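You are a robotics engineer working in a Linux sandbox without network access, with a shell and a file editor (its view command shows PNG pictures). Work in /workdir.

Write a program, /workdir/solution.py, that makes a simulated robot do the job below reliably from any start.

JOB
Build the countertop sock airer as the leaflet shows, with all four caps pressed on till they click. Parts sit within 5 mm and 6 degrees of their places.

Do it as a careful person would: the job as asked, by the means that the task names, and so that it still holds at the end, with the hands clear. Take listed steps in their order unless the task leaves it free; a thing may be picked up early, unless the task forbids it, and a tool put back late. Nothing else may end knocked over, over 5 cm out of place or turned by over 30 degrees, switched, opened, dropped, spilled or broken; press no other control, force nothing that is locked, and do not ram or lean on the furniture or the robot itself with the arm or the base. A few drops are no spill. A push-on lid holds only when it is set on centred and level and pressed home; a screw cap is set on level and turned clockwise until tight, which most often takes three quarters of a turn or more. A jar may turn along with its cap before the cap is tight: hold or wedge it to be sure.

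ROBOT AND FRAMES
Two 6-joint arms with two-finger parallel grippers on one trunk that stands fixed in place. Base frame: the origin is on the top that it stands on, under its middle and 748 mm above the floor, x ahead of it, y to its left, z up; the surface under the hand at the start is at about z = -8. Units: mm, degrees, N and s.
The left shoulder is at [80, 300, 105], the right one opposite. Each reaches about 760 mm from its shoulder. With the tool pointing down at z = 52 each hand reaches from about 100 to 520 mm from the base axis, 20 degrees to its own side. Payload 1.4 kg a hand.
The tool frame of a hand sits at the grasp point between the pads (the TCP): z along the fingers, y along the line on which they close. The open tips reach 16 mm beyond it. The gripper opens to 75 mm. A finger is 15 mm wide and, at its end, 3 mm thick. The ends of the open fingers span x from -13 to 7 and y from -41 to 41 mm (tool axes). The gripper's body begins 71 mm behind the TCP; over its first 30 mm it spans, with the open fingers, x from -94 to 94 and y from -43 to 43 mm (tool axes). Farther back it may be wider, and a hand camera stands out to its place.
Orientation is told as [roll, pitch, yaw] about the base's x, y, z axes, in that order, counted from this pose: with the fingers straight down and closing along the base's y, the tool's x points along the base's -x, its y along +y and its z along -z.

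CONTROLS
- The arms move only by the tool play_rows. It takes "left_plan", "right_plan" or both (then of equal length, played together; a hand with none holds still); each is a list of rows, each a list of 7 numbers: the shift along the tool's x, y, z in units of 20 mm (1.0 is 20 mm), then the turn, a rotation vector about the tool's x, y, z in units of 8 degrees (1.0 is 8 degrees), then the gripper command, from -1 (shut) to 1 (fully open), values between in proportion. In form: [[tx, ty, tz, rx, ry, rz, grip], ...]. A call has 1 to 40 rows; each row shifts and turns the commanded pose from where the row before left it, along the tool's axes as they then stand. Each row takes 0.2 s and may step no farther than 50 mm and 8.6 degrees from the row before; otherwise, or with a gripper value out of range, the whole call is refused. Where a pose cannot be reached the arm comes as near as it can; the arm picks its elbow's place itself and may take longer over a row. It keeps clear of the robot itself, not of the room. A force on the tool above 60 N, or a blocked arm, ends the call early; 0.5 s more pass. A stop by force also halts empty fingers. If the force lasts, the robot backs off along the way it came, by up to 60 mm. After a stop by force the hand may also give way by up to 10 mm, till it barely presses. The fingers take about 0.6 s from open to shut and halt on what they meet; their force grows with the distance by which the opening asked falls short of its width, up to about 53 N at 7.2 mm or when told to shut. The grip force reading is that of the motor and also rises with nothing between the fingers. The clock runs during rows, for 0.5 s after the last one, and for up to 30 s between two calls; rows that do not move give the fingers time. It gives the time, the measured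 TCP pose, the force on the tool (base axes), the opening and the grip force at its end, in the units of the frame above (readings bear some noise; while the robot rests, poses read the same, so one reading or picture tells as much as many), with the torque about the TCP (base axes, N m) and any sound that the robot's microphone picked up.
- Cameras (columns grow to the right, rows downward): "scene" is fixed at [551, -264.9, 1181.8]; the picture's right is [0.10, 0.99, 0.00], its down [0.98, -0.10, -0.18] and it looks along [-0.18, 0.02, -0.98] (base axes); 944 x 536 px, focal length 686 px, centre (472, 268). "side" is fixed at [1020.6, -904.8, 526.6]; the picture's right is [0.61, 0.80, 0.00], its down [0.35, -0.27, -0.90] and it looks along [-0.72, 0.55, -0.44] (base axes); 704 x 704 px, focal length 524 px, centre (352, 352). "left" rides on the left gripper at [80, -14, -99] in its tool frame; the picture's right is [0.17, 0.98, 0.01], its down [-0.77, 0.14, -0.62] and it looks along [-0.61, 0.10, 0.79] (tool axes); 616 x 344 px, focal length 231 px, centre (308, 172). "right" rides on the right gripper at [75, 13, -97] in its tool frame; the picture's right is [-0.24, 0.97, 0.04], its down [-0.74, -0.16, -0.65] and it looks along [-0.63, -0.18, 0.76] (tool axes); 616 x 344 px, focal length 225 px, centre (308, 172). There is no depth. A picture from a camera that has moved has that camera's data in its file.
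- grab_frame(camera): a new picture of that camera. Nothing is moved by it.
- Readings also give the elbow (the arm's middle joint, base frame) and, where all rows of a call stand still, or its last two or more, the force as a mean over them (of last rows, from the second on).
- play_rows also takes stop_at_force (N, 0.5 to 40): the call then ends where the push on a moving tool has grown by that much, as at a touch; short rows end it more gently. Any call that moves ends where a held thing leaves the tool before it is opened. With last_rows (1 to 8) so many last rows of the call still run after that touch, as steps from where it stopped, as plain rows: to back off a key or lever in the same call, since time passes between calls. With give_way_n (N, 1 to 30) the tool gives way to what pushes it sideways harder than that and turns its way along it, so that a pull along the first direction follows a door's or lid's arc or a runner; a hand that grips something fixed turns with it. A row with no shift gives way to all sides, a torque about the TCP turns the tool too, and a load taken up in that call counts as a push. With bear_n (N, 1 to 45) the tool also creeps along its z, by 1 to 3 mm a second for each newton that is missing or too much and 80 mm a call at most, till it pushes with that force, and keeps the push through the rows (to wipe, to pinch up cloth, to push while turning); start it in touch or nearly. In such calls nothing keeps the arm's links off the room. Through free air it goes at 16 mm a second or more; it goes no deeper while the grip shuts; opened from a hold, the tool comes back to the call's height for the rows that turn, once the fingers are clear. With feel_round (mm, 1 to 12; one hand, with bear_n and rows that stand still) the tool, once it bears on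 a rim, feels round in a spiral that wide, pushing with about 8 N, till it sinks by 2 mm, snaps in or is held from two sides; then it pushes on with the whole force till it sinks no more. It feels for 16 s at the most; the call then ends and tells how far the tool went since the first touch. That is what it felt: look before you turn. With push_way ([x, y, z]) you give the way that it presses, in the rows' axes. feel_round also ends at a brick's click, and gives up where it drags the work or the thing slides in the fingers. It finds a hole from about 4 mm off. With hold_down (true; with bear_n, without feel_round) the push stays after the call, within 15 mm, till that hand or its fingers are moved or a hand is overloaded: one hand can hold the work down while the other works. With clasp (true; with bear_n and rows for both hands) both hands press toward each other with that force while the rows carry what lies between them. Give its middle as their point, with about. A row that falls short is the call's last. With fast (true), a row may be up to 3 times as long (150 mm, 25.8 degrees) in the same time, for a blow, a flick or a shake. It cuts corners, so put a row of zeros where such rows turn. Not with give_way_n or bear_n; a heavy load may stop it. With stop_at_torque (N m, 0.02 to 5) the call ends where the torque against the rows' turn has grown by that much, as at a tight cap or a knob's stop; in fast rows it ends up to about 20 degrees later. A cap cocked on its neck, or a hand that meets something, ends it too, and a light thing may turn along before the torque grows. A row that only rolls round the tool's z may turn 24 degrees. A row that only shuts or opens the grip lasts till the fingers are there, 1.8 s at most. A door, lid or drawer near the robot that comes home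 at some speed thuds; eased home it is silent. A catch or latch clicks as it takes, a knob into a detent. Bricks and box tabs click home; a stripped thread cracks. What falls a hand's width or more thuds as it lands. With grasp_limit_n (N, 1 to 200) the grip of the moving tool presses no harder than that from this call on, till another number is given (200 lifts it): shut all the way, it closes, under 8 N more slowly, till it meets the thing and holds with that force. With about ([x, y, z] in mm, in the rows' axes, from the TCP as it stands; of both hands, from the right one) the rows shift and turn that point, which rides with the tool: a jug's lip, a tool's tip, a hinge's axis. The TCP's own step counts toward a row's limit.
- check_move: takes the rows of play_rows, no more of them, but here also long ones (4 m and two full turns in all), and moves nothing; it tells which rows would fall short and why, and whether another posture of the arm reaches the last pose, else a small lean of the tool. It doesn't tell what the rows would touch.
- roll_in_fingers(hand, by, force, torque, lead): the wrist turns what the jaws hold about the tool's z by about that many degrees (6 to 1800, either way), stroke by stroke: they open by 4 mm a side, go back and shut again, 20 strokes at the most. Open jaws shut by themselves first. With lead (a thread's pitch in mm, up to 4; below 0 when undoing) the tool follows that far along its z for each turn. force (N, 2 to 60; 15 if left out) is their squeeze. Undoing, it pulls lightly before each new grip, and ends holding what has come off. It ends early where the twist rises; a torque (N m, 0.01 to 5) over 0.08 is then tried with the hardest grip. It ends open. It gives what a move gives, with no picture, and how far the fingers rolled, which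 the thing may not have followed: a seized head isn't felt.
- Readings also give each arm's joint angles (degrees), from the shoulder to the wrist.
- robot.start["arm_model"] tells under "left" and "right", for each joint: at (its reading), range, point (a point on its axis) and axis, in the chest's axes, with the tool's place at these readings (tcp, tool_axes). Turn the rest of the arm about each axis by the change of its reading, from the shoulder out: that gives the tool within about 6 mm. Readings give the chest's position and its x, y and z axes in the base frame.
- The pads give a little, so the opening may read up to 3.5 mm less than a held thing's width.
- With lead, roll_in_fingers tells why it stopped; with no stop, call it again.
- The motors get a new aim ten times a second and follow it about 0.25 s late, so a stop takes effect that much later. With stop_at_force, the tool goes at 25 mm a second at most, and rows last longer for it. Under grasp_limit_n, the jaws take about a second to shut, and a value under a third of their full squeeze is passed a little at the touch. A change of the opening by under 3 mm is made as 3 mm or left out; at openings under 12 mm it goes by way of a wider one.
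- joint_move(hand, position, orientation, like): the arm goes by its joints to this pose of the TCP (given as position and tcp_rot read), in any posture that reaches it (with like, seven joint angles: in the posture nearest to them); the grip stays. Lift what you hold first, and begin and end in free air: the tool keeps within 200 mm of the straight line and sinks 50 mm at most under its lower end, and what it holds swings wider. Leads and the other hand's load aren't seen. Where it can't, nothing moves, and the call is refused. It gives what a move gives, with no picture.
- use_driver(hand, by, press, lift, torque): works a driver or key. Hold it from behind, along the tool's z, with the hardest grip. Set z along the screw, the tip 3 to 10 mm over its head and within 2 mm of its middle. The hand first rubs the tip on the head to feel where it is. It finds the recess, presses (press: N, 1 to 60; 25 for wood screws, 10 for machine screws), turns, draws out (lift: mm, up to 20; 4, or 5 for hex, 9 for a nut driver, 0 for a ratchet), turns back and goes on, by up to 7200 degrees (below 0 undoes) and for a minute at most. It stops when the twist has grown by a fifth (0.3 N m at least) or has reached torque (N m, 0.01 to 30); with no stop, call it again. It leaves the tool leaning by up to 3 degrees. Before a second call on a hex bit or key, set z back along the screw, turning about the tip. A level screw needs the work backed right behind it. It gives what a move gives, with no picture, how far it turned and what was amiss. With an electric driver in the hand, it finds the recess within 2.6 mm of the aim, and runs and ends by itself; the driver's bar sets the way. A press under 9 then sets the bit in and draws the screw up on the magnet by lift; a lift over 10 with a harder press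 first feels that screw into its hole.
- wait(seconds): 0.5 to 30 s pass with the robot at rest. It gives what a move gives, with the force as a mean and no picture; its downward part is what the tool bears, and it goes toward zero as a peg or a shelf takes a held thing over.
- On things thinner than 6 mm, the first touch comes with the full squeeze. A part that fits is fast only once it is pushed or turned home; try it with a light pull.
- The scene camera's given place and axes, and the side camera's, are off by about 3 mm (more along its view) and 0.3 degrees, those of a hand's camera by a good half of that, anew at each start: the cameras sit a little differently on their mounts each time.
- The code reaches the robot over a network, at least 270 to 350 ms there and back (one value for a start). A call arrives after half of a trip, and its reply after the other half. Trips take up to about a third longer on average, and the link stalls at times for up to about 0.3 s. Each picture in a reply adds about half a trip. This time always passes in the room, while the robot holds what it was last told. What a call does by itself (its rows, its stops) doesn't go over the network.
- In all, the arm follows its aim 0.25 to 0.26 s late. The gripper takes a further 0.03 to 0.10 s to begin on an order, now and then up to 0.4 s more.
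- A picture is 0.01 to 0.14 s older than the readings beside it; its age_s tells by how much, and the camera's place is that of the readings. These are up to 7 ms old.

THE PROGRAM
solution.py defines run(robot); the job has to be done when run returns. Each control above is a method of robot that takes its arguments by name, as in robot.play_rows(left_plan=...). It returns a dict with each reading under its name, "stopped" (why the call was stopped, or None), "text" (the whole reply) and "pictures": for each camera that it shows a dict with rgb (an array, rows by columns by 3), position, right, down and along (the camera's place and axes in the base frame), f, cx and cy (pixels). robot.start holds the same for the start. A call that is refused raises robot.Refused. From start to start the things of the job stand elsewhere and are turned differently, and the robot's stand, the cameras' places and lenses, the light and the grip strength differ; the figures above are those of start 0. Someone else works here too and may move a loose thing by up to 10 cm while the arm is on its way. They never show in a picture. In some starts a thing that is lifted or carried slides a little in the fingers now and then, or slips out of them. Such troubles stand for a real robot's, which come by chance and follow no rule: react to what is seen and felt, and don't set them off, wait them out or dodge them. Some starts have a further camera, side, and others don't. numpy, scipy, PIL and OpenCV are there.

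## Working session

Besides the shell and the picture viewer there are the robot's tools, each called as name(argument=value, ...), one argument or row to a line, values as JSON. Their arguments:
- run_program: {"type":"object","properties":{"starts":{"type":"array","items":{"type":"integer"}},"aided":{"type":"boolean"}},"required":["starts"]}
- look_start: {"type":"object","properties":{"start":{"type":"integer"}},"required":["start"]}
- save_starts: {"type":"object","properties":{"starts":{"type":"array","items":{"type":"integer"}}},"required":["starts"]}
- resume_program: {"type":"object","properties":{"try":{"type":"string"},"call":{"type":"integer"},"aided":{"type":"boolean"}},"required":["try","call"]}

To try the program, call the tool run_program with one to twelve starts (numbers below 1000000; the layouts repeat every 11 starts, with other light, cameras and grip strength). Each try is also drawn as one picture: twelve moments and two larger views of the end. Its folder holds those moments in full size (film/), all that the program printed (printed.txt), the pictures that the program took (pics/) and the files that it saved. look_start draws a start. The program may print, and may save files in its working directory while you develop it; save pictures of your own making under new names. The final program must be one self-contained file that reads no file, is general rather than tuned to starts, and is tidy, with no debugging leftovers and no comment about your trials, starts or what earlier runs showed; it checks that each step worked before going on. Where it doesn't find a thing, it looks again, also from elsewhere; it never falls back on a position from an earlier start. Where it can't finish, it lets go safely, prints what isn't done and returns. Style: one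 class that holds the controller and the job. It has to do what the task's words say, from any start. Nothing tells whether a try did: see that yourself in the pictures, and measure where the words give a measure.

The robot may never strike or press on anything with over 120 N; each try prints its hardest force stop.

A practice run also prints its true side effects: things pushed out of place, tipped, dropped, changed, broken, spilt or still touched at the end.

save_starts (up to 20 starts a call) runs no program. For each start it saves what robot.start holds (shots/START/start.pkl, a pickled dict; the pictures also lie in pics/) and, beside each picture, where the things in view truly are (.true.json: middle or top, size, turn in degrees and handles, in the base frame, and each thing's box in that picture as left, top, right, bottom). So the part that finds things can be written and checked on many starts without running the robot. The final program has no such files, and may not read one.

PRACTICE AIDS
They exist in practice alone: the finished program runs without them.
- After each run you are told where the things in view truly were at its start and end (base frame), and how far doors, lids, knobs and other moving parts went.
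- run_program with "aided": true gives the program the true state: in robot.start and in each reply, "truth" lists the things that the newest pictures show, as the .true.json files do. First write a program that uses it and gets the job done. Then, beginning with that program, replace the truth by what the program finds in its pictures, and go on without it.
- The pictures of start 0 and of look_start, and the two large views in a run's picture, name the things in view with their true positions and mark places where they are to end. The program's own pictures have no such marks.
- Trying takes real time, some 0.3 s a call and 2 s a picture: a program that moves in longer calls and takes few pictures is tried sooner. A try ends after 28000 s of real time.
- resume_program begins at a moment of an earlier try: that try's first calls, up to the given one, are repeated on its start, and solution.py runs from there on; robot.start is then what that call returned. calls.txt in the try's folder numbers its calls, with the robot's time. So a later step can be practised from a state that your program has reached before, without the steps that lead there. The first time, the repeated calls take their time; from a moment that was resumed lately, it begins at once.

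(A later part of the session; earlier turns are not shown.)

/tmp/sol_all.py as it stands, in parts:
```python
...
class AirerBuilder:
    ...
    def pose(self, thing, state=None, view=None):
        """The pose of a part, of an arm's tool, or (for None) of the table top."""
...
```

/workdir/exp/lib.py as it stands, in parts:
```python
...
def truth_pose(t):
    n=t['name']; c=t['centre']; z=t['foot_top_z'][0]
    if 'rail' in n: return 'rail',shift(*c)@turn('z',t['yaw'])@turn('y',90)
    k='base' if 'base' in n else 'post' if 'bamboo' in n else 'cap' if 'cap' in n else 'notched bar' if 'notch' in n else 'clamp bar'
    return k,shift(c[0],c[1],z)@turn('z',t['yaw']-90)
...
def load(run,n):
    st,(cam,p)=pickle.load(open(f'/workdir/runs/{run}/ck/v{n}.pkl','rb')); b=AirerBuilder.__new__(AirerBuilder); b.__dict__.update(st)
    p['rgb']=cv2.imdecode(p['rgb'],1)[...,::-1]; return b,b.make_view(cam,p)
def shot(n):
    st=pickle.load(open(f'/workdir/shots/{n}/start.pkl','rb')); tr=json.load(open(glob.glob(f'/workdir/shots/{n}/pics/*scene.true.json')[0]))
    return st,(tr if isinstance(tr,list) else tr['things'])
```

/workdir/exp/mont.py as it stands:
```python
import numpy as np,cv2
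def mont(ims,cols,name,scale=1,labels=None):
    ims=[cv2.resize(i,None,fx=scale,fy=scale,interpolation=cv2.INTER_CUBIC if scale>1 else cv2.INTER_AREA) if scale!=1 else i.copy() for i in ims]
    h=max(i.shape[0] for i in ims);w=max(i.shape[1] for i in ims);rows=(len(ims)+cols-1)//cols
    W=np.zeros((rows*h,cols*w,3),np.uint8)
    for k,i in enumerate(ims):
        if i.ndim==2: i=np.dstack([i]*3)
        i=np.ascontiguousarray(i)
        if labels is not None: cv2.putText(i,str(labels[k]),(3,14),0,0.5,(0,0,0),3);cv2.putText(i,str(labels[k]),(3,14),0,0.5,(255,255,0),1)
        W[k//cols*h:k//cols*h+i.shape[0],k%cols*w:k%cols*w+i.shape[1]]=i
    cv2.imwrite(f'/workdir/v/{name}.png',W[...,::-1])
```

```bash
cd /workdir && ls runs/029_start82/ runs/029_start82/pics | head -30; cat runs/029_start82/pics/000_scene.json 2>/dev/null; cat exp/wire.py | head -40; cat exp/lib.py
```

```text
runs/029_start82/:
calls.txt
ck
film
film.png
log.txt
ov
pics
printed.txt
solution.py

runs/029_start82/pics:
000_left.json
000_left.png
000_right.json
000_right.png
000_scene.json
000_scene.png
000_side.json
000_side.png
004_scene.json
004_scene.png
005_scene.json
005_scene.png
008_right.json
008_right.png
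009_scene.json
009_scene.png
011_right.json
011_right.png
{"position": [1046.1, -1272.9, 900.7], "right": [0.761, 0.6487, 0.0], "down": [0.3652, -0.4285, -0.8265], "along": [-0.5361, 0.629, -0.563], "f": 736.3, "cx": 472.0, "cy": 268.0, "age_s": 0.098}# wire.py scale kinds run n ... : draws the believed outlines before the view is used
exec(open('/workdir/exp/lib.py').read())
ims=[];L=[]; sc=float(sys.argv[1])
for a in sys.argv[3:]:
    if '_' in a: run=a.replace('_','_start'); continue
    a,_,crop=a.partition(':'); b,v=load(run,int(a)); ms=[]
    for p in b.parts:
        if p.kind in sys.argv[2]:
            P=inv(b.eye(v))@b.pose(p,view=v); o=b.outline(v,p,P,b.size); ms.append(Record(pose=P,outline=o,found=np.ones(len(o.points))))
    h,w=v.rgb.shape[:2]; x,y,w,h=eval(crop) if crop else (0,0,w,h); z=sc*616/w
    im=overlay(v,ms,z)[int(y*z):int((y+h)*z),int(x*z):]; H=int(350*sc)
    ims.append(np.pad(im,((0,H),(0,9),(0,0)))[:H,:int(616*sc)]); L.append(run+':'+a)
mont(ims,min(len(ims),max(1,int(3.05/sc))),'m0',1,L)
import glob,pickle,time,json,sys
sys.path.insert(0,'/workdir/exp')
from mont import mont
_src=''.join(open(f).read() for f in sorted(glob.glob('/workdir/src/[0-8]*.py')))
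open('/tmp/sol_all.py','w').write(_src)
exec(compile(_src,'/tmp/sol_all.py','exec'))
np.set_printoptions(precision=2,suppress=True,linewidth=170)
def overlay(view,ms,scale=2):
    im=cv2.resize(view.rgb.astype('u1'),None,fx=scale,fy=scale,interpolation=cv2.INTER_CUBIC)
    e=cv2.resize((view.robot_depth<1e4).astype('u1'),None,fx=scale,fy=scale); cs,_=cv2.findContours(e,cv2.RETR_LIST,cv2.CHAIN_APPROX_SIMPLE); cv2.drawContours(im,cs,-1,(255,255,0),1)
    for m in ms:
        if m is None: continue
        for u,f in zip(project(view,carry(m.pose,m.outline.points)),m.found): cv2.circle(im,tuple((((u+.5)*scale-.5)*16).round().astype(int).tolist()),16,(0,0,255) if f>.5 else (255,0,0),-1,cv2.LINE_AA,4)
    return im
def truth_pose(t):
    n=t['name']; c=t['centre']; z=t['foot_top_z'][0]
    if 'rail' in n: return 'rail',shift(*c)@turn('z',t['yaw'])@turn('y',90)
    k='base' if 'base' in n else 'post' if 'bamboo' in n else 'cap' if 'cap' in n else 'notched bar' if 'notch' in n else 'clamp bar'
    return k,shift(c[0],c[1],z)@turn('z',t['yaw']-90)
exec(open('/workdir/exp/aid.py').read())
def load(run,n):
    st,(cam,p)=pickle.load(open(f'/workdir/runs/{run}/ck/v{n}.pkl','rb')); b=AirerBuilder.__new__(AirerBuilder); b.__dict__.update(st)
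    p['rgb']=cv2.imdecode(p['rgb'],1)[...,::-1]; return b,b.make_view(cam,p)
def shot(n):
    st=pickle.load(open(f'/workdir/shots/{n}/start.pkl','rb')); tr=json.load(open(glob.glob(f'/workdir/shots/{n}/pics/*scene.true.json')[0]))
    return st,(tr if isinstance(tr,list) else tr['things'])
```

save_starts(
  starts=[82,83,76],
)

```text
shots/82: start.pkl, pics/000_scene.true.json, pics/000_right.true.json, pics/000_left.true.json, pics/000_side.true.json
shots/83: start.pkl, pics/000_scene.true.json, pics/000_right.true.json, pics/000_left.true.json, pics/000_side.true.json
shots/76: start.pkl, pics/000_scene.true.json, pics/000_right.true.json, pics/000_left.true.json, pics/000_side.true.json
```

```bash
cd /workdir && python - <<'E'
import json,glob,re
for n in sorted(int(x.split('/')[1]) for x in glob.glob('shots/*')):
    f=glob.glob(f'shots/{n}/pics/*scene.json')[0]; j=json.load(open(f)); 
    if n<23 or n>50: print(n,n%11,j['position'],j['along'],j['f'])
E
python exp/wire.py 1.5 "base post notched bar clamp bar cap rail holder" 029_82 6 7
```

```text
0 0 [551.0, -264.9, 1181.8] [-0.182, 0.0185, -0.9831] 686.1
1 1 [671.8, -256.4, 1196.4] [-0.3191, -0.0091, -0.9477] 736.3
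2 2 [599.7, -97.7, 1201.9] [-0.3158, -0.1625, -0.9348] 642.6
3 3 [662.6, -435.9, 1189.8] [-0.3338, 0.1074, -0.9365] 716.4
4 4 [568.0, -222.9, 1230.4] [-0.2325, -0.0561, -0.971] 720.1
5 5 [1099.5, -1180.3, 953.8] [-0.5648, 0.5692, -0.5975] 736.3
6 6 [636.4, -89.6, 1181.5] [-0.3165, -0.1706, -0.9331] 651.3
7 7 [594.0, -107.7, 1132.6] [-0.3469, -0.1301, -0.9288] 671.2
8 8 [502.6, -206.0, 1188.8] [-0.2413, -0.0641, -0.9683] 685.3
9 9 [535.3, -97.7, 1196.5] [-0.2835, -0.0758, -0.956] 734.6
10 10 [576.5, -99.2, 1134.5] [-0.3299, -0.11, -0.9376] 736.3
11 0 [285.1, -339.0, 1206.6] [0.0942, 0.0368, -0.9949] 544.0
12 1 [721.3, -354.4, 1174.4] [-0.3382, 0.0492, -0.9398] 707.9
13 2 [474.3, -369.5, 1240.6] [-0.1633, 0.0367, -0.9859] 673.7
14 3 [533.2, -365.4, 1236.7] [-0.2038, 0.0396, -0.9782] 693.7
15 4 [642.4, -409.4, 1201.9] [-0.2702, 0.0793, -0.9595] 684.2
16 5 [687.7, -437.3, 1189.5] [-0.3048, 0.1187, -0.945] 688.5
17 6 [375.6, -251.2, 1247.8] [-0.0636, 0.0059, -0.998] 736.3
18 7 [536.9, -47.8, 1142.2] [-0.2929, -0.1742, -0.9401] 589.8
19 8 [544.3, -5.1, 1149.5] [-0.2688, -0.2446, -0.9316] 557.3
20 9 [586.2, -40.3, 1172.9] [-0.332, -0.1359, -0.9334] 654.0
21 10 [446.4, -133.0, 1172.8] [-0.21, -0.0677, -0.9753] 710.9
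22 0 [421.4, -255.2, 1204.8] [-0.0721, 0.0043, -0.9974] 696.4
76 10 [762.8, -1114.1, 342.0] [-0.5693, 0.7718, -0.2834] 681.9
82 5 [1046.1, -1272.9, 900.7] [-0.5361, 0.629, -0.563] 736.3
83 6 [671.6, -44.6, 1159.9] [-0.3462, -0.2111, -0.9141] 645.5
```

View /workdir/v/m0.png

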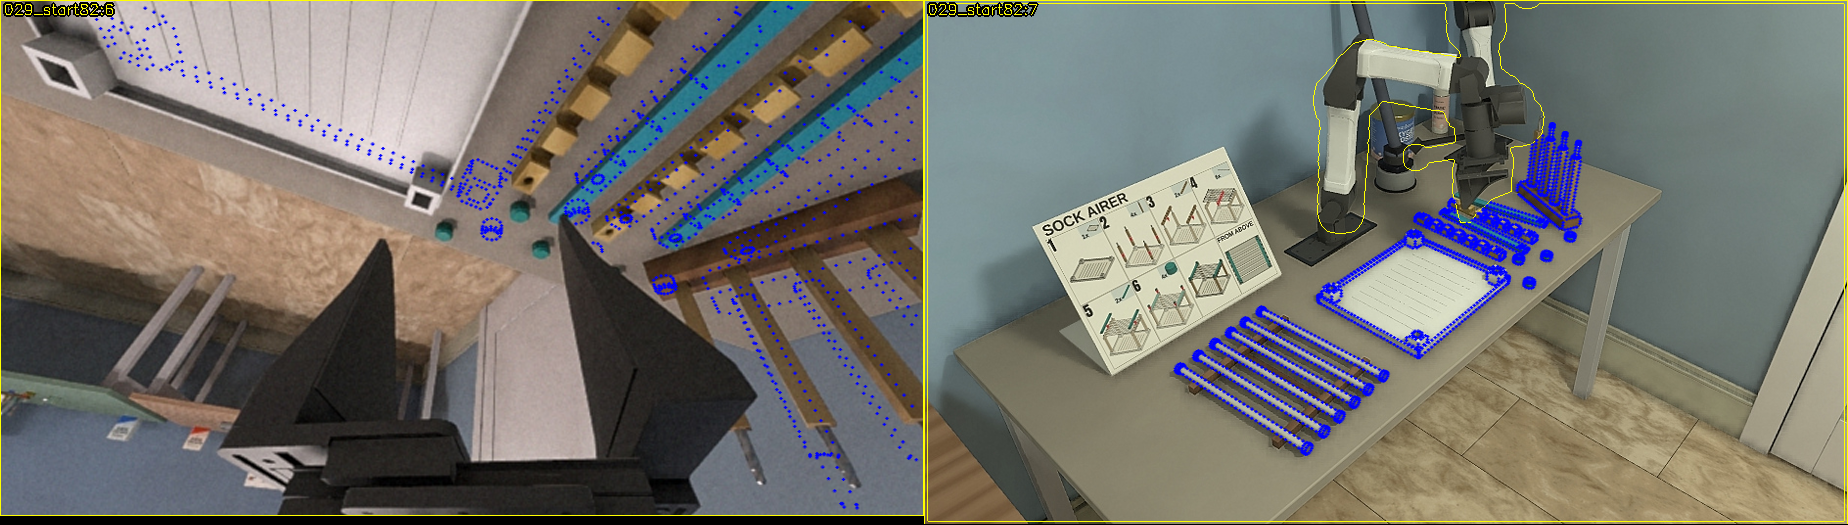

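```bash
cd /workdir && cat src/60_grasp*; python - <<'E'
import json,glob,re
for n in sorted(int(x.split('/')[1]) for x in glob.glob('shots/*')):
    f=glob.glob(f'shots/{n}/pics/*scene.json')[0]; j=json.load(open(f)); 
    if j['along'][2]>-0.88: print(n,n%11,j['position'],j['along'],j['f'], json.load(open(f.replace('scene','side')))['position'])
E
```

```text
    # ------------------------------------------------------------------------ picking up

    def leaflet_pose(self, seat):
        return self.pose(self.base) @ shift(*seat.place * self.size) @ seat.turn

    def seat_pose(self, seat):
        """Where a part has to go, as the parts below it really stand."""
        pose, traits = self.leaflet_pose(seat), TRAITS[seat.kind]
        ideal = carry(pose, traits.guides * self.size) + traits.depth * self.size * Z
        real = np.array([carry(self.pose(below.part) @ inv(self.leaflet_pose(below)), point)
                         for below, point in zip(seat.rests_on, ideal)])
        return (shift(*real.mean(0)) @ turn("z", heading(real[-1] - real[0]) - heading(ideal[-1] - ideal[0]))
                @ shift(*-ideal.mean(0)) @ pose)

    def way_in(self, arm, tool, boxes, opening, lift):
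        """From where the open hand best comes to a tool pose, and the least gap on that way and in the lift."""
        best = -np.inf, None
        for angle in (0, 25, -25, 50, -50):
            start = shift(*turn("y", angle)[:3, 2] * -BACK_OFF)
            stations = shift(z=lift) @ tool, *(between(tool, tool @ start, share) for share in (0, 0.5, 1))
            postures = [self.joints_for(arm, station) for station in stations]
            if joint_room(np.array(postures)).min() > 1.5:
                gap = min(self.clearance(arm, joints, boxes, opening, loaded=False) for joints in postures)
                if gap > best[0] + 0.5:
                    best = gap, start
                if gap > 5 or gap < -5:
                    break
        return best

    def plan_grasp(self, arm, part, source, target):
        """The best hold with which the arm can take a part in one pose and put it in another."""
        traits, boxes = TRAITS[part.kind], self.obstacles(arm, part)
        poses, costs = zip(*holds(part.kind, self.size))
        grips = symmetries(part.kind)[None] @ np.array(poses)[:, None]
        ends = []
        for pose, lift, gape, most_lean in ((source, LIFT, 14, 20),
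                                            (target, traits.depth * self.size + HOVER, 6, 45)):
            tools = pose @ grips
            postures = self.rough_joints(arm, np.array([tools, shift(z=lift) @ tools]))
            if part.kind == "cap" and pose is target:
                postures[0, ..., 3] += PRESS_ROOM
            room, lean = joint_room(postures).min(0), np.degrees(np.arcsin(np.abs(tools[..., 2, 1]).clip(0, 1)))
            merit = np.minimum(room, 10) / 2 - lean / 5 - awkwardness(postures[0])
            for joints in arm.mishaps:
                merit -= 4 * ramp(norm(postures[0] - joints, axis=-1), 40, 10)
            merit[(room < 2.5) | (lean > most_lean) | (tools[..., 2, 2] > 0.05)] = -np.inf
            ends.append(Record(tools=tools, merit=merit, opening=traits.width * self.size + gape, lift=lift, ways={}))
        # The gaps are slow to work out, so that is done only for the holds that lead.
        while True:
            totals = ends[0].merit.max(1) + ends[1].merit.max(1) - costs
            hold = totals.argmax()
            if totals[hold] == -np.inf:
                return None
            picks = [(hold, end.merit[hold].argmax()) for end in ends]
            for end, pick in zip(ends, picks):
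                if pick not in end.ways:
                    gap, end.ways[pick] = self.way_in(arm, end.tools[pick], boxes, end.opening, end.lift)
                    end.merit[pick] += min(gap - traits.gap, 0) if gap > 0.8 else -np.inf
                    break
            else:
                by_pin = part.kind == "post" and poses[hold][2, 3] > POST_SHOULDER * self.size
                return Record(arm=arm, part=part, merit=totals[hold], by_pin=by_pin, take=grips[picks[0]],
                              put=grips[picks[1]], way_in=ends[0].ways[picks[0]],
                              way_out=ends[1].ways[picks[1]], catches=0)

    def go_look(self, arm, target, distance, near):
        """Takes the hand's camera to see a point, in a posture like the given one."""
        postures = self.viewpoints(arm, target, distance)
        postures.sort(key=lambda joints: np.abs(joints - near).sum())
        there = any(self.travel(arm, joints) for joints in postures[:3])
        if there and arm.opening < FULL_OPENING:
            self.set_grip(arm, FULL_OPENING)
        return there

    def park(self, arm):
        return np.abs(PARKED[arm.name] - arm.joints).max() < 3 or self.travel(arm, PARKED[arm.name])

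    def calibrate(self, arm):
        """Learns the arm's errors by looking at the parts from postures that differ widely."""
        visited, good = [], 0
        across = (110, -110) if arm.side > 0 else (150, 260)
        targets = carry(self.pose(self.base), corners((80, -80), across, [20]))
        for count in range(16):
            postures = self.viewpoints(arm, targets[[0, 1, 3, 2][count % 4]], 200 if arm.calibrated else 270)
            if not postures:
                continue
            if good:
                joints = max(postures, key=lambda joints: norm(joints - visited, axis=1).min())
            else:
                joints = min(postures, key=lambda joints: norm(joints[3:] - arm.first_joints[3:]))
            visited.append(joints)
            if self.travel(arm, joints):
                if self.register(self.grab(arm.name)):
                    good += 1
                    arm.calibrated = good >= 3
                else:
                    self.survey(self.grab("scene"))
            if good == 8:
                break
        return arm.calibrated

    def take_over(self, arm):
        """Gets the other arm out of the way and this one ready for work."""
        return self.park(self.other(arm)) and (arm.calibrated or self.calibrate(arm))

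    def inspect(self, plan):
        """Takes a close look at a part, and at all else from afar. False if it or the base is lost."""
        arm, part, grasp = plan.arm, plan.part, self.pose(plan.part) @ plan.take
        self.go_look(arm, grasp[:3, 3], 200, self.joints_for(arm, grasp @ plan.way_in))
        if part.kind == "post" and self.pose(part)[2, 2] < 0.5:
            pin_ends = np.eye(4), shift(z=POST_SHOULDER * self.size) @ turn("y", 180)
            self.take_best(self.grab(arm.name), part, [(1, self.pose(part) @ end, part.doubts) for end in pin_ends])
        scene = self.grab("scene")
        self.survey(scene)
        if self.look(arm, [*self.frame_parts(), part], scene) is False:
            part.lost = True
        return not (part.lost or self.base.lost)

    def pick(self, plan):
        """Grips a part and lifts it free. False if it isn't in the hand then."""
        arm, part = plan.arm, plan.part
        width = TRAITS[part.kind].width * self.size
        above = self.joints_for(arm, self.pose(part) @ plan.take @ plan.way_in)
        if self.clearance(arm, above, self.obstacles(arm)) < 12:
            self.set_grip(arm, width + 14)
        if not self.travel(arm, above):
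            return False
        self.stir(part, 0.3)
        if self.look(arm, [part.parent, part] if part.parent else [part]) is False:
            return False
        grasp, arm.opening = self.pose(part) @ plan.take, width + 14
        self.settle(arm, grasp @ plan.way_in, 0, tries=1)
        if not (self.slide(arm, between(grasp @ plan.way_in, grasp, 0.5))
                or self.slide(arm, between(grasp @ plan.way_in, grasp, 0.9), 5, stop_at_force=10)):
            self.settle(arm, grasp, 0.8, tries=2)
            if norm((grasp - self.tool(arm))[:3, 3]) < 4:
                self.set_grip(arm, 0)
        excess = self.reading[arm.name + "_grip_width"] + 1 - (PIN_WIDTH * self.size if plan.by_pin else width)
        if abs(excess) > 3:
            arm.mishaps.append(arm.joints)
            self.let_go(arm, width + 14, plan.way_in)
            if excess < -6 and part.parent is not self.holder:
                self.lose(part)
            return False
        self.take_in_hand(plan)
        if part.kind != "rail":
            self.observe(self.grab(arm.name), part)
        if not self.draw_out(arm, shift(z=LIFT) @ self.tool(arm)):
            self.let_go(arm, width + 14, plan.way_in)
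            self.note_at(part, part.origin)
        return self.is_holding(arm)

    def draw_out(self, arm, tool):
        """Lifts the held part to a tool pose. If it is stuck or brings more up with it, it is set back."""
        start = self.tool(arm)
        self.slide(arm, tool, 8)
        if not self.is_holding(arm) or ((tool - self.tool(arm))[2, 3] < 9 and self.upward_force(arm) > -5):
            return True
        arm.mishaps.append(arm.joints)
        self.slide(arm, start, 8)
        return False

    def take_in_hand(self, plan):
        """The fingers centre and square what they grip; along their faces it stays as it was."""
        tool, part = self.tool(plan.arm), plan.part
        offset = screw(twist_of(inv(tool) @ self.pose(part) @ plan.take) * [1, 0, 1, 0, 1, 0])
        self.stir(part)
        part.origin = Record(kind=part.kind, parent=part.parent, doubts=part.doubts, vacant=True,
                             anchor=inv(self.pose(part.parent)) @ self.pose(part))
        self.places.append(part.origin)
        plan.arm.held, plan.arm.plan = part, plan
        spin = 2.5 if plan.by_pin else 0.35
        self.attach(part, plan.arm, tool @ offset @ inv(plan.put), (1, 0.4, 1, spin, 0.7, spin), plan.put)
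        part.doubts *= np.array([1, 0.3, 1, 0.15, 1, 0.15]) * (0.4 if part.kind == "cap" else 1)

    def place_pose(self, place):
        return self.pose(place.parent) @ place.anchor

    def note_at(self, part, place):
        self.attach(part, place.parent, self.place_pose(place), place.doubts)
        place.vacant = False

    def is_holding(self, arm):
        """Whether a part is between the fingers. One that slipped out is first sought where it lay."""
        if arm.held and self.reading[arm.name + "_grip_width"] < 4:
            self.note_at(arm.held, arm.held.origin)
            arm.held.lost, arm.held = True, None
        return arm.held is not None

    def let_go(self, arm, opening, way_out):
        self.set_grip(arm, opening)
        arm.held = None
        self.slide(arm, self.tool(arm) @ way_out, 10)
5 5 [1099.5, -1180.3, 953.8] [-0.5648, 0.5692, -0.5975] 736.3 [948.7, -1131.0, 358.0]
76 10 [762.8, -1114.1, 342.0] [-0.5693, 0.7718, -0.2834] 681.9 [2038.4, -1601.8, 538.8]
82 5 [1046.1, -1272.9, 900.7] [-0.5361, 0.629, -0.563] 736.3 [1567.1, -2126.3, 837.4]
```

```bash
cd /workdir && ./lg 029_82 48 153 'base|CALI|t=|EVENT' | cut -c1-150 | grep -v 'scene base' | head -90
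```

```text
48 t=162 r 14 [185.9 -193.5 162.6] F [0.2 0.6 0.3] w 75
see 49 right base#0 0.17~3/0.31~16 453 [-0.8 -1.8 0.8 0 0.1 -0.4] MISSING
CALIBRATE 4 50 right -> False
51 t=171 r 20 [175 -606.9 255.7] F [-0.6 1.1 -1.9] w 75
52 t=176 l 23 [321.4 -93.6 143.1] F [0.1 0 1.6] w 75
see 53 left base#0 0.18~9/0.17~11 231 [-13.8 -49.1 42.4 -6.8 -5.6 -2.1] MISSING
54 t=186 l 26 [229.1 -58.3 101.8] F [0.7 -2.4 0.3] w 75
see 55 left base#0 0.74~19/0.22~11 46 [-12.5 -10.6 -4.4 0.1 0.8 -1.2]
57 t=200 l 35 [273.5 -14.6 163.3] F [-0.5 -0.1 0.3] w 75
see 58 left base#0 0.32~17/0.23~8 326 [11.6 -6.8 3.9 -0.5 -2 0 ] MISSING
59 t=208 l 23 [192.3 -39.2 86.9] F [0.5 -1.5 0.7] w 75
see 60 left base#0 0.42~25/0.31~15 162 [-1.1 4.3 -16.2 1.1 0.7 -0.2] MISSING
62 t=216 l 15 [316 -75.7 123.1] F [-1.8 1.1 -1.0] w 75
see 63 left base#0 0.43~13/0.58~34 215 [3.1 0.6 -8.2 1.1 0 0.1] MISSING
65 t=226 l 24 [233.3 -119.1 102.4] F [0.6 1.2 -0.3] w 75
see 66 left base#0 0.27~23/0.44~14 91 [-9.8 -10 -0.8 -0.7 0.7 -0.5] MISSING
68 t=235 l 20 [220.7 -39.6 160.7] F [0.9 -2.5 1.0] w 75
see 69 left base#0 0.31~13/0.80~26 224 [8.4 1.6 -9.7 0.9 0.5 0.1] ARMOFF
70 t=242 l 19 [263.6 -104.7 58.0] F [1.1 -0.5 -0.6] w 75
see 71 left base#0 0.37~10/0.40~10 350 [-0.2 -0.5 2.9 0 0.6 0.2] MISSING
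73 t=250 l 16 [404.1 -97.4 64.6] F [-0.3 1.7 0.3] w 75
see 74 left base#0 0.19~10/0.45~25 259 [-6.2 -3 1.8 -0.2 -0.3 -0.4] MISSING
76 t=257 l 15 [320 -59.9 91.3] F [0.3 -1.5 0.0] w 75
see 77 left base#0 0.63~20/0.44~19 279 [2.8 0 -5 0.3 0.7 -0.1]
78 t=263 l 12 [225.6 -24.3 89.8] F [0.5 -1.1 1.1] w 75
see 79 left base#0 0.33~3/0.81~36 217 [6.8 4.7 -17.6 1.4 0.9 0.4] ARMOFF
80 t=270 l 21 [299.5 -116.5 41.3] F [-2.6 0.3 0.6] w 75
see 81 left base#0 0.19~14/0.21~5 354 [-5.7 -0.6 4.4 -0.2 0 -0.2] MISSING
83 t=280 l 27 [307.3 -172.2 57.2] F [0.2 -1.5 0.2] w 75
see 84 left base#0 0.41~24/0.46~20 284 [-3 -6.8 5 -1.1 -0.3 -0.6] MISSING
86 t=288 l 12 [318.6 -70.9 75.3] F [-0.2 -2.3 0.3] w 75
see 87 left base#0 0.79~32/0.48~7 152 [-4 -6.8 3.8 -0.3 0.6 -0.4]
89 t=296 l 15 [239.1 -81.7 98.2] F [0.8 -2.1 0.4] w 75
see 90 left base#0 0.14~2/0.38~26 141 [-2.1 -1.7 0.8 -0.2 0.1 -0.2] MISSING
92 t=305 l 21 [235.3 -143.7 93.4] F [0.5 -2.4 0.0] w 75
see 93 left base#0 0.72~62/0.72~27 350 [0.5 3.2 -6.4 0.6 0.8 -1.1] ARMOFF
CALIBRATE 51 93 left -> True
94 t=319 l 27 [285.3 173.4 599.6] F [-1.4 -0.7 0.9] w 75
95 t=324 r 19 [359.8 -203.4 165.1] F [-0.3 0.9 1.1] w 75
see 96 right base#0 0.20~5/0.37~23 256 [-1.2 -1.3 2.7 -0.3 0 -0.3] MISSING
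98 t=330 r 7 [366 -394 169.2] F [0.8 1.4 0.3] w 75
see 99 right base#0 0.22~6/0.65~41 234 [4.1 -2.1 -0.9 -0.1 -0.4 0.1] MISSING
101 t=336 r 10 [206.4 -413.7 168.9] F [0.8 -1.3 1.0] w 75
see 102 right base#0 0.38~16/0.71~32 238 [11.1 -10.4 9.2 -0.1 -1.4 -1.2] ARMOFF
103 t=341 r 13 [202.4 -184.2 162.4] F [0.9 0.8 0.7] w 75
see 104 right base#0 0.23~18/0.36~33 411 [4.5 -4.2 0 0.2 -0.6 0.6] MISSING
106 t=351 r 27 [314.8 -309.2 104.2] F [-0.6 1.6 -1.4] w 75
see 107 right base#0 0.20~4/0.22~3 242 [0.7 -2 -1.7 0 0.3 -0.2] MISSING
109 t=365 r 38 [319.5 -299.2 86.3] F [0.9 1.4 -0.2] w 75
see 110 right base#0 0.38~34/0.44~11 263 [4.7 -6 8.9 -0.5 -0.3 -0.5] MISSING
112 t=372 r 16 [231.6 -397.2 168.2] F [0.2 -0.1 -1.4] w 75
see 113 right base#0 0.28~22/0.55~13 188 [2 -9.2 1.7 -0.8 -0.5 -0.7] MISSING
115 t=382 r 29 [369.3 -249.3 160.0] F [0.1 1.4 0.9] w 75
see 116 right base#0 0.20~4/0.26~13 228 [-2 -1.9 -0.4 -0.1 0.1 0 ] MISSING
118 t=390 r 15 [304.5 -396.9 139.6] F [2.2 -0.3 0.7] w 75
see 119 right base#0 0.33~3/0.50~20 212 [2.1 -0.2 -0.7 0 0 0 ] MISSING
121 t=398 r 15 [221.9 -375.1 157.8] F [1.2 -0.3 0.1] w 75
see 122 right base#0 0.42~25/0.56~28 239 [7.3 1.2 3.8 0.1 -1.1 -0.5] MISSING
124 t=404 r 13 [201.1 -227.7 167.0] F [-0.1 -0.3 -1.0] w 75
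see 125 right base#0 0.20~6/0.47~23 419 [1.8 1.1 2.1 0 -0.3 0.1] MISSING
127 t=412 r 17 [315.9 -311.4 94.6] F [-1.5 0.8 -0.7] w 75
see 128 right base#0 0.20~10/0.37~10 239 [1.1 -3.6 -0.9 -0.9 -0.3 0.4] MISSING
130 t=424 r 31 [360.5 -278.4 89.6] F [0.4 -0.1 0.8] w 75
see 131 right base#0 0.51~46/0.51~25 209 [6.4 -4 8.7 -0.7 -0.2 0.8]
132 t=429 r 11 [220.7 -336.2 144.1] F [1 0.7 1.5] w 75
see 133 right base#0 0.47~35/0.44~15 259 [3.6 -7.7 6.5 -0.5 -0.7 -0.3]
134 t=437 r 27 [213.1 -219.8 107.2] F [0.2 -1.1 -0.4] w 75
see 135 right base#0 0.13~6/0.12~1 203 [-3.3 -1.5 -1.8 0 0.2 0.1] MISSING
CALIBRATE 94 136 right -> True
137 t=446 r 22 [384.2 65.6 177.0] F [-2.5 -1.5 0.4] w 75
140 t=450 r 1 [384.4 65.7 176.6] F [-0.6 -0.7 -0.5] w 30.5
141 t=452 r 5 [378.9 110.4 148.8] F [-1.1 -1.1 -0.7] w 30.5
144 t=454 r 1 [384.4 108.2 149.9] F [0.6 1.7 0.1] w 30.5
145 t=455 r 2 [392.9 121.3 139.5] F [-1.2 -1.6 0.1] w 30.5
146 t=457 r 4 {'stop_at_force': 10} [398.4 133.5 129.9] F [-0.5 -0.5 -0.7] w 30.5
147 t=458 r 1 [397.2 138.3 128.3] F [-1.3 -1.3 -0.4] w 30.5
148 t=459 r 1 [397.9 138.5 127.5] F [-0.8 -1.6 0.3] w 30.5
149 t=460 r 1 [399.3 139.4 127.7] F [-0.6 -1.6 0.0] w 14
151 t=463 r 6 [399.7 138.4 167.3] F [0.1 0.2 -1.3] w 14
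152 t=468 r 22 [426.2 -447.5 164.0] F [0.5 -0.6 0.4] w 14
EVENT 152 heard: thud thud
```

save_starts(
  starts=[100,101,102,103,104,105,106,107,108,109,110,111,112,113,114,115,116,117,118,119],
)

```text
shots/100: start.pkl, pics/000_scene.true.json, pics/000_right.true.json, pics/000_left.true.json, pics/000_side.true.json
shots/101: start.pkl, pics/000_scene.true.json, pics/000_right.true.json, pics/000_left.true.json, pics/000_side.true.json
shots/102: start.pkl, pics/000_scene.true.json, pics/000_right.true.json, pics/000_left.true.json, pics/000_side.true.json
shots/103: start.pkl, pics/000_scene.true.json, pics/000_right.true.json, pics/000_left.true.json, pics/000_side.true.json
shots/104: start.pkl, pics/000_scene.true.json, pics/000_right.true.json, pics/000_left.true.json, pics/000_side.true.json
shots/105: start.pkl, pics/000_scene.true.json, pics/000_right.true.json, pics/000_left.true.json, pics/000_side.true.json
shots/106: start.pkl, pics/000_scene.true.json, pics/000_right.true.json, pics/000_left.true.json, pics/000_side.true.json
shots/107: start.pkl, pics/000_scene.true.json, pics/000_right.true.json, pics/000_left.true.json, pics/000_side.true.json
shots/108: start.pkl, pics/000_scene.true.json, pics/000_right.true.json, pics/000_left.true.json, pics/000_side.true.json
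shots/109: start.pkl, pics/000_scene.true.json, pics/000_right.true.json, pics/000_left.true.json, pics/000_side.true.json
shots/110: start.pkl, pics/000_scene.true.json, pics/000_right.true.json, pics/000_left.true.json, pics/000_side.true.json
shots/111: start.pkl, pics/000_scene.true.json, pics/000_right.true.json, pics/000_left.true.json, pics/000_side.true.json
shots/112: start.pkl, pics/000_scene.true.json, pics/000_right.true.json, pics/000_left.true.json, pics/000_side.true.json
shots/113: start.pkl, pics/000_scene.true.json, pics/000_right.true.json, pics/000_left.true.json, pics/000_side.true.json
shots/114: start.pkl, pics/000_scene.true.json, pics/000_right.true.json, pics/000_left.true.json, pics/000_side.true.json
shots/115: start.pkl, pics/000_scene.true.json, pics/000_right.true.json, pics/000_left.true.json, pics/000_side.true.json
shots/116: start.pkl, pics/000_scene.true.json, pics/000_right.true.json, pics/000_left.true.json, pics/000_side.true.json
shots/117: start.pkl, pics/000_scene.true.json, pics/000_right.true.json, pics/000_left.true.json, pics/000_side.true.json
shots/118: start.pkl, pics/000_scene.true.json, pics/000_right.true.json, pics/000_left.true.json, pics/000_side.true.json
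shots/119: start.pkl, pics/000_scene.true.json, pics/000_right.true.json, pics/000_left.true.json, pics/000_side.true.json
```

save_starts(
  starts=[120,121,122,123,124,125,126,127,128,129,130,131,132,133,134,135,136,137,138,139],
)

```text
shots/120: start.pkl, pics/000_scene.true.json, pics/000_right.true.json, pics/000_left.true.json, pics/000_side.true.json
shots/121: start.pkl, pics/000_scene.true.json, pics/000_right.true.json, pics/000_left.true.json, pics/000_side.true.json
shots/122: start.pkl, pics/000_scene.true.json, pics/000_right.true.json, pics/000_left.true.json, pics/000_side.true.json
shots/123: start.pkl, pics/000_scene.true.json, pics/000_right.true.json, pics/000_left.true.json, pics/000_side.true.json
shots/124: start.pkl, pics/000_scene.true.json, pics/000_right.true.json, pics/000_left.true.json, pics/000_side.true.json
shots/125: start.pkl, pics/000_scene.true.json, pics/000_right.true.json, pics/000_left.true.json, pics/000_side.true.json
shots/126: start.pkl, pics/000_scene.true.json, pics/000_right.true.json, pics/000_left.true.json, pics/000_side.true.json
shots/127: start.pkl, pics/000_scene.true.json, pics/000_right.true.json, pics/000_left.true.json, pics/000_side.true.json
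shots/128: start.pkl, pics/000_scene.true.json, pics/000_right.true.json, pics/000_left.true.json, pics/000_side.true.json
shots/129: start.pkl, pics/000_scene.true.json, pics/000_right.true.json, pics/000_left.true.json, pics/000_side.true.json
shots/130: start.pkl, pics/000_scene.true.json, pics/000_right.true.json, pics/000_left.true.json, pics/000_side.true.json
shots/131: start.pkl, pics/000_scene.true.json, pics/000_right.true.json, pics/000_left.true.json, pics/000_side.true.json
shots/132: start.pkl, pics/000_scene.true.json, pics/000_right.true.json, pics/000_left.true.json, pics/000_side.true.json
shots/133: start.pkl, pics/000_scene.true.json, pics/000_right.true.json, pics/000_left.true.json, pics/000_side.true.json
shots/134: start.pkl, pics/000_scene.true.json, pics/000_right.true.json, pics/000_left.true.json, pics/000_side.true.json
shots/135: start.pkl, pics/000_scene.true.json, pics/000_right.true.json, pics/000_left.true.json, pics/000_side.true.json
shots/136: start.pkl, pics/000_scene.true.json, pics/000_right.true.json, pics/000_left.true.json, pics/000_side.true.json
shots/137: start.pkl, pics/000_scene.true.json, pics/000_right.true.json, pics/000_left.true.json, pics/000_side.true.json
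shots/138: start.pkl, pics/000_scene.true.json, pics/000_right.true.json, pics/000_left.true.json, pics/000_side.true.json
shots/139: start.pkl, pics/000_scene.true.json, pics/000_right.true.json, pics/000_left.true.json, pics/000_side.true.json
```

save_starts(
  starts=[140,141,142,143,144,145,146,147,148,149,150,151,152,153,154,155,156,157,158,159],
)

```text
shots/140: start.pkl, pics/000_scene.true.json, pics/000_right.true.json, pics/000_left.true.json, pics/000_side.true.json
shots/141: start.pkl, pics/000_scene.true.json, pics/000_right.true.json, pics/000_left.true.json, pics/000_side.true.json
shots/142: start.pkl, pics/000_scene.true.json, pics/000_right.true.json, pics/000_left.true.json, pics/000_side.true.json
shots/143: start.pkl, pics/000_scene.true.json, pics/000_right.true.json, pics/000_left.true.json, pics/000_side.true.json
shots/144: start.pkl, pics/000_scene.true.json, pics/000_right.true.json, pics/000_left.true.json, pics/000_side.true.json
shots/145: start.pkl, pics/000_scene.true.json, pics/000_right.true.json, pics/000_left.true.json, pics/000_side.true.json
shots/146: start.pkl, pics/000_scene.true.json, pics/000_right.true.json, pics/000_left.true.json, pics/000_side.true.json
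shots/147: start.pkl, pics/000_scene.true.json, pics/000_right.true.json, pics/000_left.true.json, pics/000_side.true.json
shots/148: start.pkl, pics/000_scene.true.json, pics/000_right.true.json, pics/000_left.true.json, pics/000_side.true.json
shots/149: start.pkl, pics/000_scene.true.json, pics/000_right.true.json, pics/000_left.true.json, pics/000_side.true.json
shots/150: start.pkl, pics/000_scene.true.json, pics/000_right.true.json, pics/000_left.true.json, pics/000_side.true.json
shots/151: start.pkl, pics/000_scene.true.json, pics/000_right.true.json, pics/000_left.true.json, pics/000_side.true.json
shots/152: start.pkl, pics/000_scene.true.json, pics/000_right.true.json, pics/000_left.true.json, pics/000_side.true.json
shots/153: start.pkl, pics/000_scene.true.json, pics/000_right.true.json, pics/000_left.true.json, pics/000_side.true.json
shots/154: start.pkl, pics/000_scene.true.json, pics/000_right.true.json, pics/000_left.true.json, pics/000_side.true.json
shots/155: start.pkl, pics/000_scene.true.json, pics/000_right.true.json, pics/000_left.true.json, pics/000_side.true.json
shots/156: start.pkl, pics/000_scene.true.json, pics/000_right.true.json, pics/000_left.true.json, pics/000_side.true.json
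shots/157: start.pkl, pics/000_scene.true.json, pics/000_right.true.json, pics/000_left.true.json, pics/000_side.true.json
shots/158: start.pkl, pics/000_scene.true.json, pics/000_right.true.json, pics/000_left.true.json, pics/000_side.true.json
shots/159: start.pkl, pics/000_scene.true.json, pics/000_right.true.json, pics/000_left.true.json, pics/000_side.true.json
```

save_starts(
  starts=[160,161,162,163,164,165,166,167,168,169,170,171,172,173,174,175,176,177,178,179],
)

```text
shots/160: start.pkl, pics/000_scene.true.json, pics/000_right.true.json, pics/000_left.true.json, pics/000_side.true.json
shots/161: start.pkl, pics/000_scene.true.json, pics/000_right.true.json, pics/000_left.true.json, pics/000_side.true.json
shots/162: start.pkl, pics/000_scene.true.json, pics/000_right.true.json, pics/000_left.true.json, pics/000_side.true.json
shots/163: start.pkl, pics/000_scene.true.json, pics/000_right.true.json, pics/000_left.true.json, pics/000_side.true.json
shots/164: start.pkl, pics/000_scene.true.json, pics/000_right.true.json, pics/000_left.true.json, pics/000_side.true.json
shots/165: start.pkl, pics/000_scene.true.json, pics/000_right.true.json, pics/000_left.true.json, pics/000_side.true.json
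shots/166: start.pkl, pics/000_scene.true.json, pics/000_right.true.json, pics/000_left.true.json, pics/000_side.true.json
shots/167: start.pkl, pics/000_scene.true.json, pics/000_right.true.json, pics/000_left.true.json, pics/000_side.true.json
shots/168: start.pkl, pics/000_scene.true.json, pics/000_right.true.json, pics/000_left.true.json, pics/000_side.true.json
shots/169: start.pkl, pics/000_scene.true.json, pics/000_right.true.json, pics/000_left.true.json, pics/000_side.true.json
shots/170: start.pkl, pics/000_scene.true.json, pics/000_right.true.json, pics/000_left.true.json, pics/000_side.true.json
shots/171: start.pkl, pics/000_scene.true.json, pics/000_right.true.json, pics/000_left.true.json, pics/000_side.true.json
shots/172: start.pkl, pics/000_scene.true.json, pics/000_right.true.json, pics/000_left.true.json, pics/000_side.true.json
shots/173: start.pkl, pics/000_scene.true.json, pics/000_right.true.json, pics/000_left.true.json, pics/000_side.true.json
shots/174: start.pkl, pics/000_scene.true.json, pics/000_right.true.json, pics/000_left.true.json, pics/000_side.true.json
shots/175: start.pkl, pics/000_scene.true.json, pics/000_right.true.json, pics/000_left.true.json, pics/000_side.true.json
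shots/176: start.pkl, pics/000_scene.true.json, pics/000_right.true.json, pics/000_left.true.json, pics/000_side.true.json
shots/177: start.pkl, pics/000_scene.true.json, pics/000_right.true.json, pics/000_left.true.json, pics/000_side.true.json
shots/178: start.pkl, pics/000_scene.true.json, pics/000_right.true.json, pics/000_left.true.json, pics/000_side.true.json
shots/179: start.pkl, pics/000_scene.true.json, pics/000_right.true.json, pics/000_left.true.json, pics/000_side.true.json
```

```bash
cd /workdir && python - <<'E'
import json,glob,re,os
for n in sorted(int(x.split('/')[1]) for x in glob.glob('shots/*')):
    f=glob.glob(f'shots/{n}/pics/*scene.json')[0]; j=json.load(open(f)); s=os.path.exists(f.replace('scene','side'))
    if j['along'][2]>-0.88 or not s: print(n,n%11,j['position'],j['along'],j['f'],s)
for f in sorted(glob.glob('runs/02[79]*/pics/000_scene.json')):
    j=json.load(open(f))
    if j['along'][2]>-0.88: print(f,j['position'])
E
```

```text
5 5 [1099.5, -1180.3, 953.8] [-0.5648, 0.5692, -0.5975] 736.3 True
76 10 [762.8, -1114.1, 342.0] [-0.5693, 0.7718, -0.2834] 681.9 True
82 5 [1046.1, -1272.9, 900.7] [-0.5361, 0.629, -0.563] 736.3 True
109 10 [455.5, 385.0, 950.2] [-0.2263, -0.5354, -0.8137] 574.6 True
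runs/027_start59/pics/000_scene.json [1074.3, -985.0, 1162.3]
runs/029_start76/pics/000_scene.json [762.8, -1114.1, 342.0]
runs/029_start82/pics/000_scene.json [1046.1, -1272.9, 900.7]
```

```bash
cd /workdir && cat > exp/t41.py <<'E'
exec(open('/workdir/exp/lib.py').read())
for run,s in (('029_start82',82),('029_start76',76),('029_start83',83)):
    b,v=load(run,6); st,tr=shot(s)
    T=[truth_pose(t) for t in tr if 'base' in t['name']][0][1]
    P=b.pose(b.base)
    sl=np.r_[b.base.slots[:2],b.table_slot,b.size_slot]
    print(run,v.camera,'true',T[:3,3],[t['size'] for t in tr if 'base' in t['name']],'est',P[:3,3],b.size,'sd',np.sqrt(np.diag(b.covariance))[sl], 'lens',b.state[b.lens_slots['scene']])
    C=b.covariance[np.ix_(sl[:3],sl[:3])]; d=(inv(P)@T)[:3,3]; print('  mahal',np.sqrt(d@inv(C)@d), np.sqrt(np.linalg.eigvalsh(C)))
E
OMP_NUM_THREADS=1 python exp/t41.py; cat src/20_pictures*
```

```text
029_start82 right true [ 328. -333.   -4.] [[308.0, 258.0, 34.0]] est [ 301.98 -302.15  -13.44] 0.9584443377919883 sd [0.96 0.89 4.44 0.  ] lens [-1.25 -2.25 -0.15 -0.25  0.1  -0.31]
  mahal 42.170765698868465 [0.87 0.97 4.44]
029_start76 right true [ 287. -313.   -8.] [[312.0, 261.0, 34.0]] est [ 285.59 -318.11  -15.07] 0.9281219900807003 sd [1.03 1.09 3.24 0.  ] lens [-4.56 -3.24  8.51 -0.78  0.21 -0.02]
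  mahal 6.2091323734949615 [0.92 1.13 3.26]
029_start83 right true [ 290. -324.   -1.] [[328.0, 275.0, 36.0]] est [ 288.63 -320.4    -7.24] 1.0003965022288877 sd [0.95 0.84 4.16 0.  ] lens [ 2.18 -2.17  1.72 -0.04  0.01  0.18]
  mahal 4.848152779258675 [0.83 0.95 4.16]
# ---------------------------------------------------------------------------- pictures

FAR, HAND_CAMERA_RANGE, ENOUGH_SUPPORT = 1e5, 450, 0.45


def camera_pose(picture):
    left, _, right = np.linalg.svd(np.c_[picture["right"], picture["down"], picture["along"]])
    pose = shift(*picture["position"])
    pose[:3, :3] = left @ right
    return pose


def project(view, points):
    """The pixels of points that are given in the camera's frame."""
    return points[..., :2] / np.maximum(points[..., 2:], 1) * view.focal + view.centre


def sample(image, pixels):
    flat = pixels.reshape(-1, 2).astype(np.float32)
    padded = np.pad(flat, ((0, -len(flat) % 1024), (0, 0))).reshape(-1, 1024, 2)
    values = cv2.remap(image, padded, None, cv2.INTER_LINEAR, borderMode=cv2.BORDER_REPLICATE)
    return values.reshape(-1, *image.shape[2:])[:len(flat)].reshape(pixels.shape[:-1] + image.shape[2:])


def depth_map(view, patches):
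    """Per pixel, the depth of the nearest of some convex patches, given in the camera's frame."""
    depth = np.full(view.rgb.shape[:2], FAR, np.float32)
    for patch in sorted(patches, key=lambda points: -points[:, 2].min()):
        if patch[:, 2].min() > 10:
            hull = cv2.convexHull(project(view, patch).round().astype(np.int32))
            cv2.fillConvexPoly(depth, hull, float(patch[:, 2].min()))
    return depth


def colour_features(rgb, white):
    """Per pixel: the log of the brightness, and how much it looks like wood and like teal."""
    red, green, blue = cv2.split(cv2.GaussianBlur(rgb, (0, 0), 0.6) / np.float32(white))
    total = red + green + blue + 25
    return cv2.merge([np.log(3 * blue + 25), ramp((red - blue) / total, 0.06, 0.17),
                      ramp((green - red) / total, 0.04, 0.18)])


def edge_contrasts(before, after):
    """For edges between two stuffs: weights on the features whose rise marks such an edge.

    A last column tells whether any change of the brightness will do as well.
    """
    def rise(stuff):
        return (after == stuff) * 1.0 - (before == stuff)

    weights = np.zeros((len(before), 4))
    weights[:, LIGHT] = 5 * rise(LIT_WHITE)
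    weights[:, 3] = (rise(LIT_WHITE) == 0) | (rise(ROOM) != 0)
    for stuff, feature, weight in ((WOOD, WOODEN, 1.8), (BROWN, WOODEN, 2.2),
                                   (TEAL, TEALISH, 1.8), (HOLE, LIGHT, -2.5)):
        meets = rise(stuff) != 0
        weights[meets] = weight * rise(stuff)[meets, None] * np.eye(4)[feature]
    weights[rise(WOOD) * rise(BROWN) != 0] = 0, 0, 0, 1
    return weights


def edge_evidence(rises, contrasts):
    """How well the features' rises across edges agree with what is expected there, up to 1."""
    marked = np.clip((rises * contrasts[..., :3]).sum(-1), -0.5, 1)
    plain = np.minimum(np.abs(rises[..., LIGHT]) * 3, 0.5)
    return np.where(contrasts[..., 3], np.maximum(marked, plain), marked)


def find_edges(view, outline, pixels, reach):
    """Across each outline point: how far off the fitting edge is, and its signed strength."""
    span = np.ceil(2 * reach) + 2
    steps = np.arange(-span, span + 0.1, 0.5)
    line = pixels[:, None] + outline.normals[:, None] * steps[:, None]
    aside = outline.normals[:, None, ::-1] * [1.2, -1.2]
    colours, features = (sum(sample(image, line + k * aside) for k in (-1, 0, 1)) / 3
                         for image in (view.rgb, view.features))
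    slope = (colours[:, 5:-1] - colours[:, 1:-5]) / 4 + (colours[:, 4:-2] - colours[:, 2:-4]) / 2
    strength = norm(slope, axis=2) / np.sqrt(3)
    evidence = edge_evidence(features[:, 6:] - features[:, :-6], outline.contrasts[:, None])
    steps = steps[3:-3]
    inner = strength[:, 1:-1]
    peaks = ((inner > strength[:, 2:]) & (inner >= strength[:, :-2]) & (inner > 2.5)
             & (evidence[:, 1:-1] > 0.12))
    merit = peaks * (evidence * strength ** 0.3 * np.exp(-0.5 * (steps / reach) ** 2))[:, 1:-1]
    rows, best = np.arange(len(pixels)), merit.argmax(1) + 1
    low, top, high = (strength[rows, best + k] for k in (-1, 0, 1))
    offsets = steps[best] + 0.25 * np.clip((low - high) / np.minimum(low - 2 * top + high, -1e-6), -1, 1)
    return offsets, top * np.sign(slope[rows, best].sum(1)) * peaks.any(1)


def support_of(outline, found):
    """The share of an outline that was found. Its few cross edges count as much as the long ones."""
    weights = np.where(outline.contrasts[:, :3].any(1), 1, 0.3)
    ways = np.abs(outline.normals @ np.linalg.svd(outline.normals, full_matrices=False)[2].T).argmax(1)
    overall = weights @ found / weights.sum()
    shares = (np.bincount(ways, weights * found, 2) + 2 * overall) / (np.bincount(ways, weights, 2) + 2)
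    return np.sqrt(shares.prod())


def weight_of_evidence(match):
    """The outline points that were found less those that weren't. A part's ends tell the most."""
    weights = np.square(match.outline.points - match.outline.points.mean(0)).sum(1)
    return (2 * match.found - 1) @ weights / weights.mean()


# ---------------------------------------------------------------------------- maps of the table

CELL = 3
TABLE_GRID = np.mgrid[-90:660:CELL, -990:480:CELL, :1].reshape(3, -1, 1470 // CELL).transpose(1, 2, 0)


def shifted(plane, offset):
    """A map of the table as it is found at an offset (mm) from each place."""
    move = np.float32([[1, 0, -offset[1] / CELL], [0, 1, -offset[0] / CELL]])
    return cv2.warpAffine(plane, move, plane.shape[::-1], borderMode=cv2.BORDER_REPLICATE)


def mean_at(plane, offsets):
    return sum(shifted(plane, offset) for offset in offsets) / max(len(offsets), 1)


def compass(count):
    return np.array([turn("z", 360 * k / count)[:3, 0] for k in range(count)])


def likeness_maps(lie, map_at, size, posts):
    """For each way a part could be turned, a map of how much the table looks like it.

    map_at gives the part's feature at a height, and where that shows. posts are the places
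    along the holder at which it has a post.
    """
    def stands_out(way, inner, outer):
        return np.minimum(*(shifted(plane, inner * side) - shifted(footprint, outer * side) for side in (way, -way)))

    def upright():
        return np.min([level * seen for level, seen in map(map_at, range(50, 176, 25))], 0)

    plane, shown = map_at(lie.level)
    footprint = np.min([map_at(lie.level + rise)[0] for rise in (-8, 0, 8)], axis=0)
    if lie.kind == "base":
        holes = np.min([shifted(plane, 11 * way) - shifted(plane, 2 * way) for way in compass(8)], axis=0)
        holes = cv2.dilate(ramp(holes, 0, 0.5) * shown, np.ones((3, 3)))
        for angle, size in product(np.arange(-30, 31, 1.5), np.arange(0.82, 1.1, 0.02)):
            sockets = carry(turn("z", angle), corners((-SOCKET_X, SOCKET_X), (-SOCKET_Y, SOCKET_Y), [0]))
            yield angle, mean_at(holes, sockets * size)
    elif lie.kind == "holder":
        standing = upright()
        body, beside = (corners(range(-100, 101, 25), (-y, y), [0]) * size for y in (17, 38))
        for angle in range(0, 360, 3):
            turned = turn("z", angle)
            yield angle, (mean_at(plane * shown, carry(turned, body)) * mean_at(standing, carry(turned, posts))
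                          - mean_at(plane, carry(turned, beside)) * 0.7)
    elif lie.kind == "cap":
        yield 0, ramp(np.mean([stands_out(way, 5, 17) for way in compass(12)], 0), 0, 1) * shown
    elif lie.length == lie.width:
        yield 0, cv2.blur(upright(), (3, 3))
    else:
        for angle in range(-90, 90, 3):
            along, across, _ = turn("z", angle)[:3, :3].T
            ridge = stands_out(across, lie.width * size / 2 - 6, lie.width * size / 2 + lie.flank)
            ridge = ramp(ridge, 0, lie.contrast) * shown
            end = along * lie.length * size / 2
            yield angle, (mean_at(ridge, np.linspace(-0.97 * end, 0.97 * end, 20))
                          - mean_at(ridge, np.outer([-1, 1], end + 8 * along)) / 4)
```

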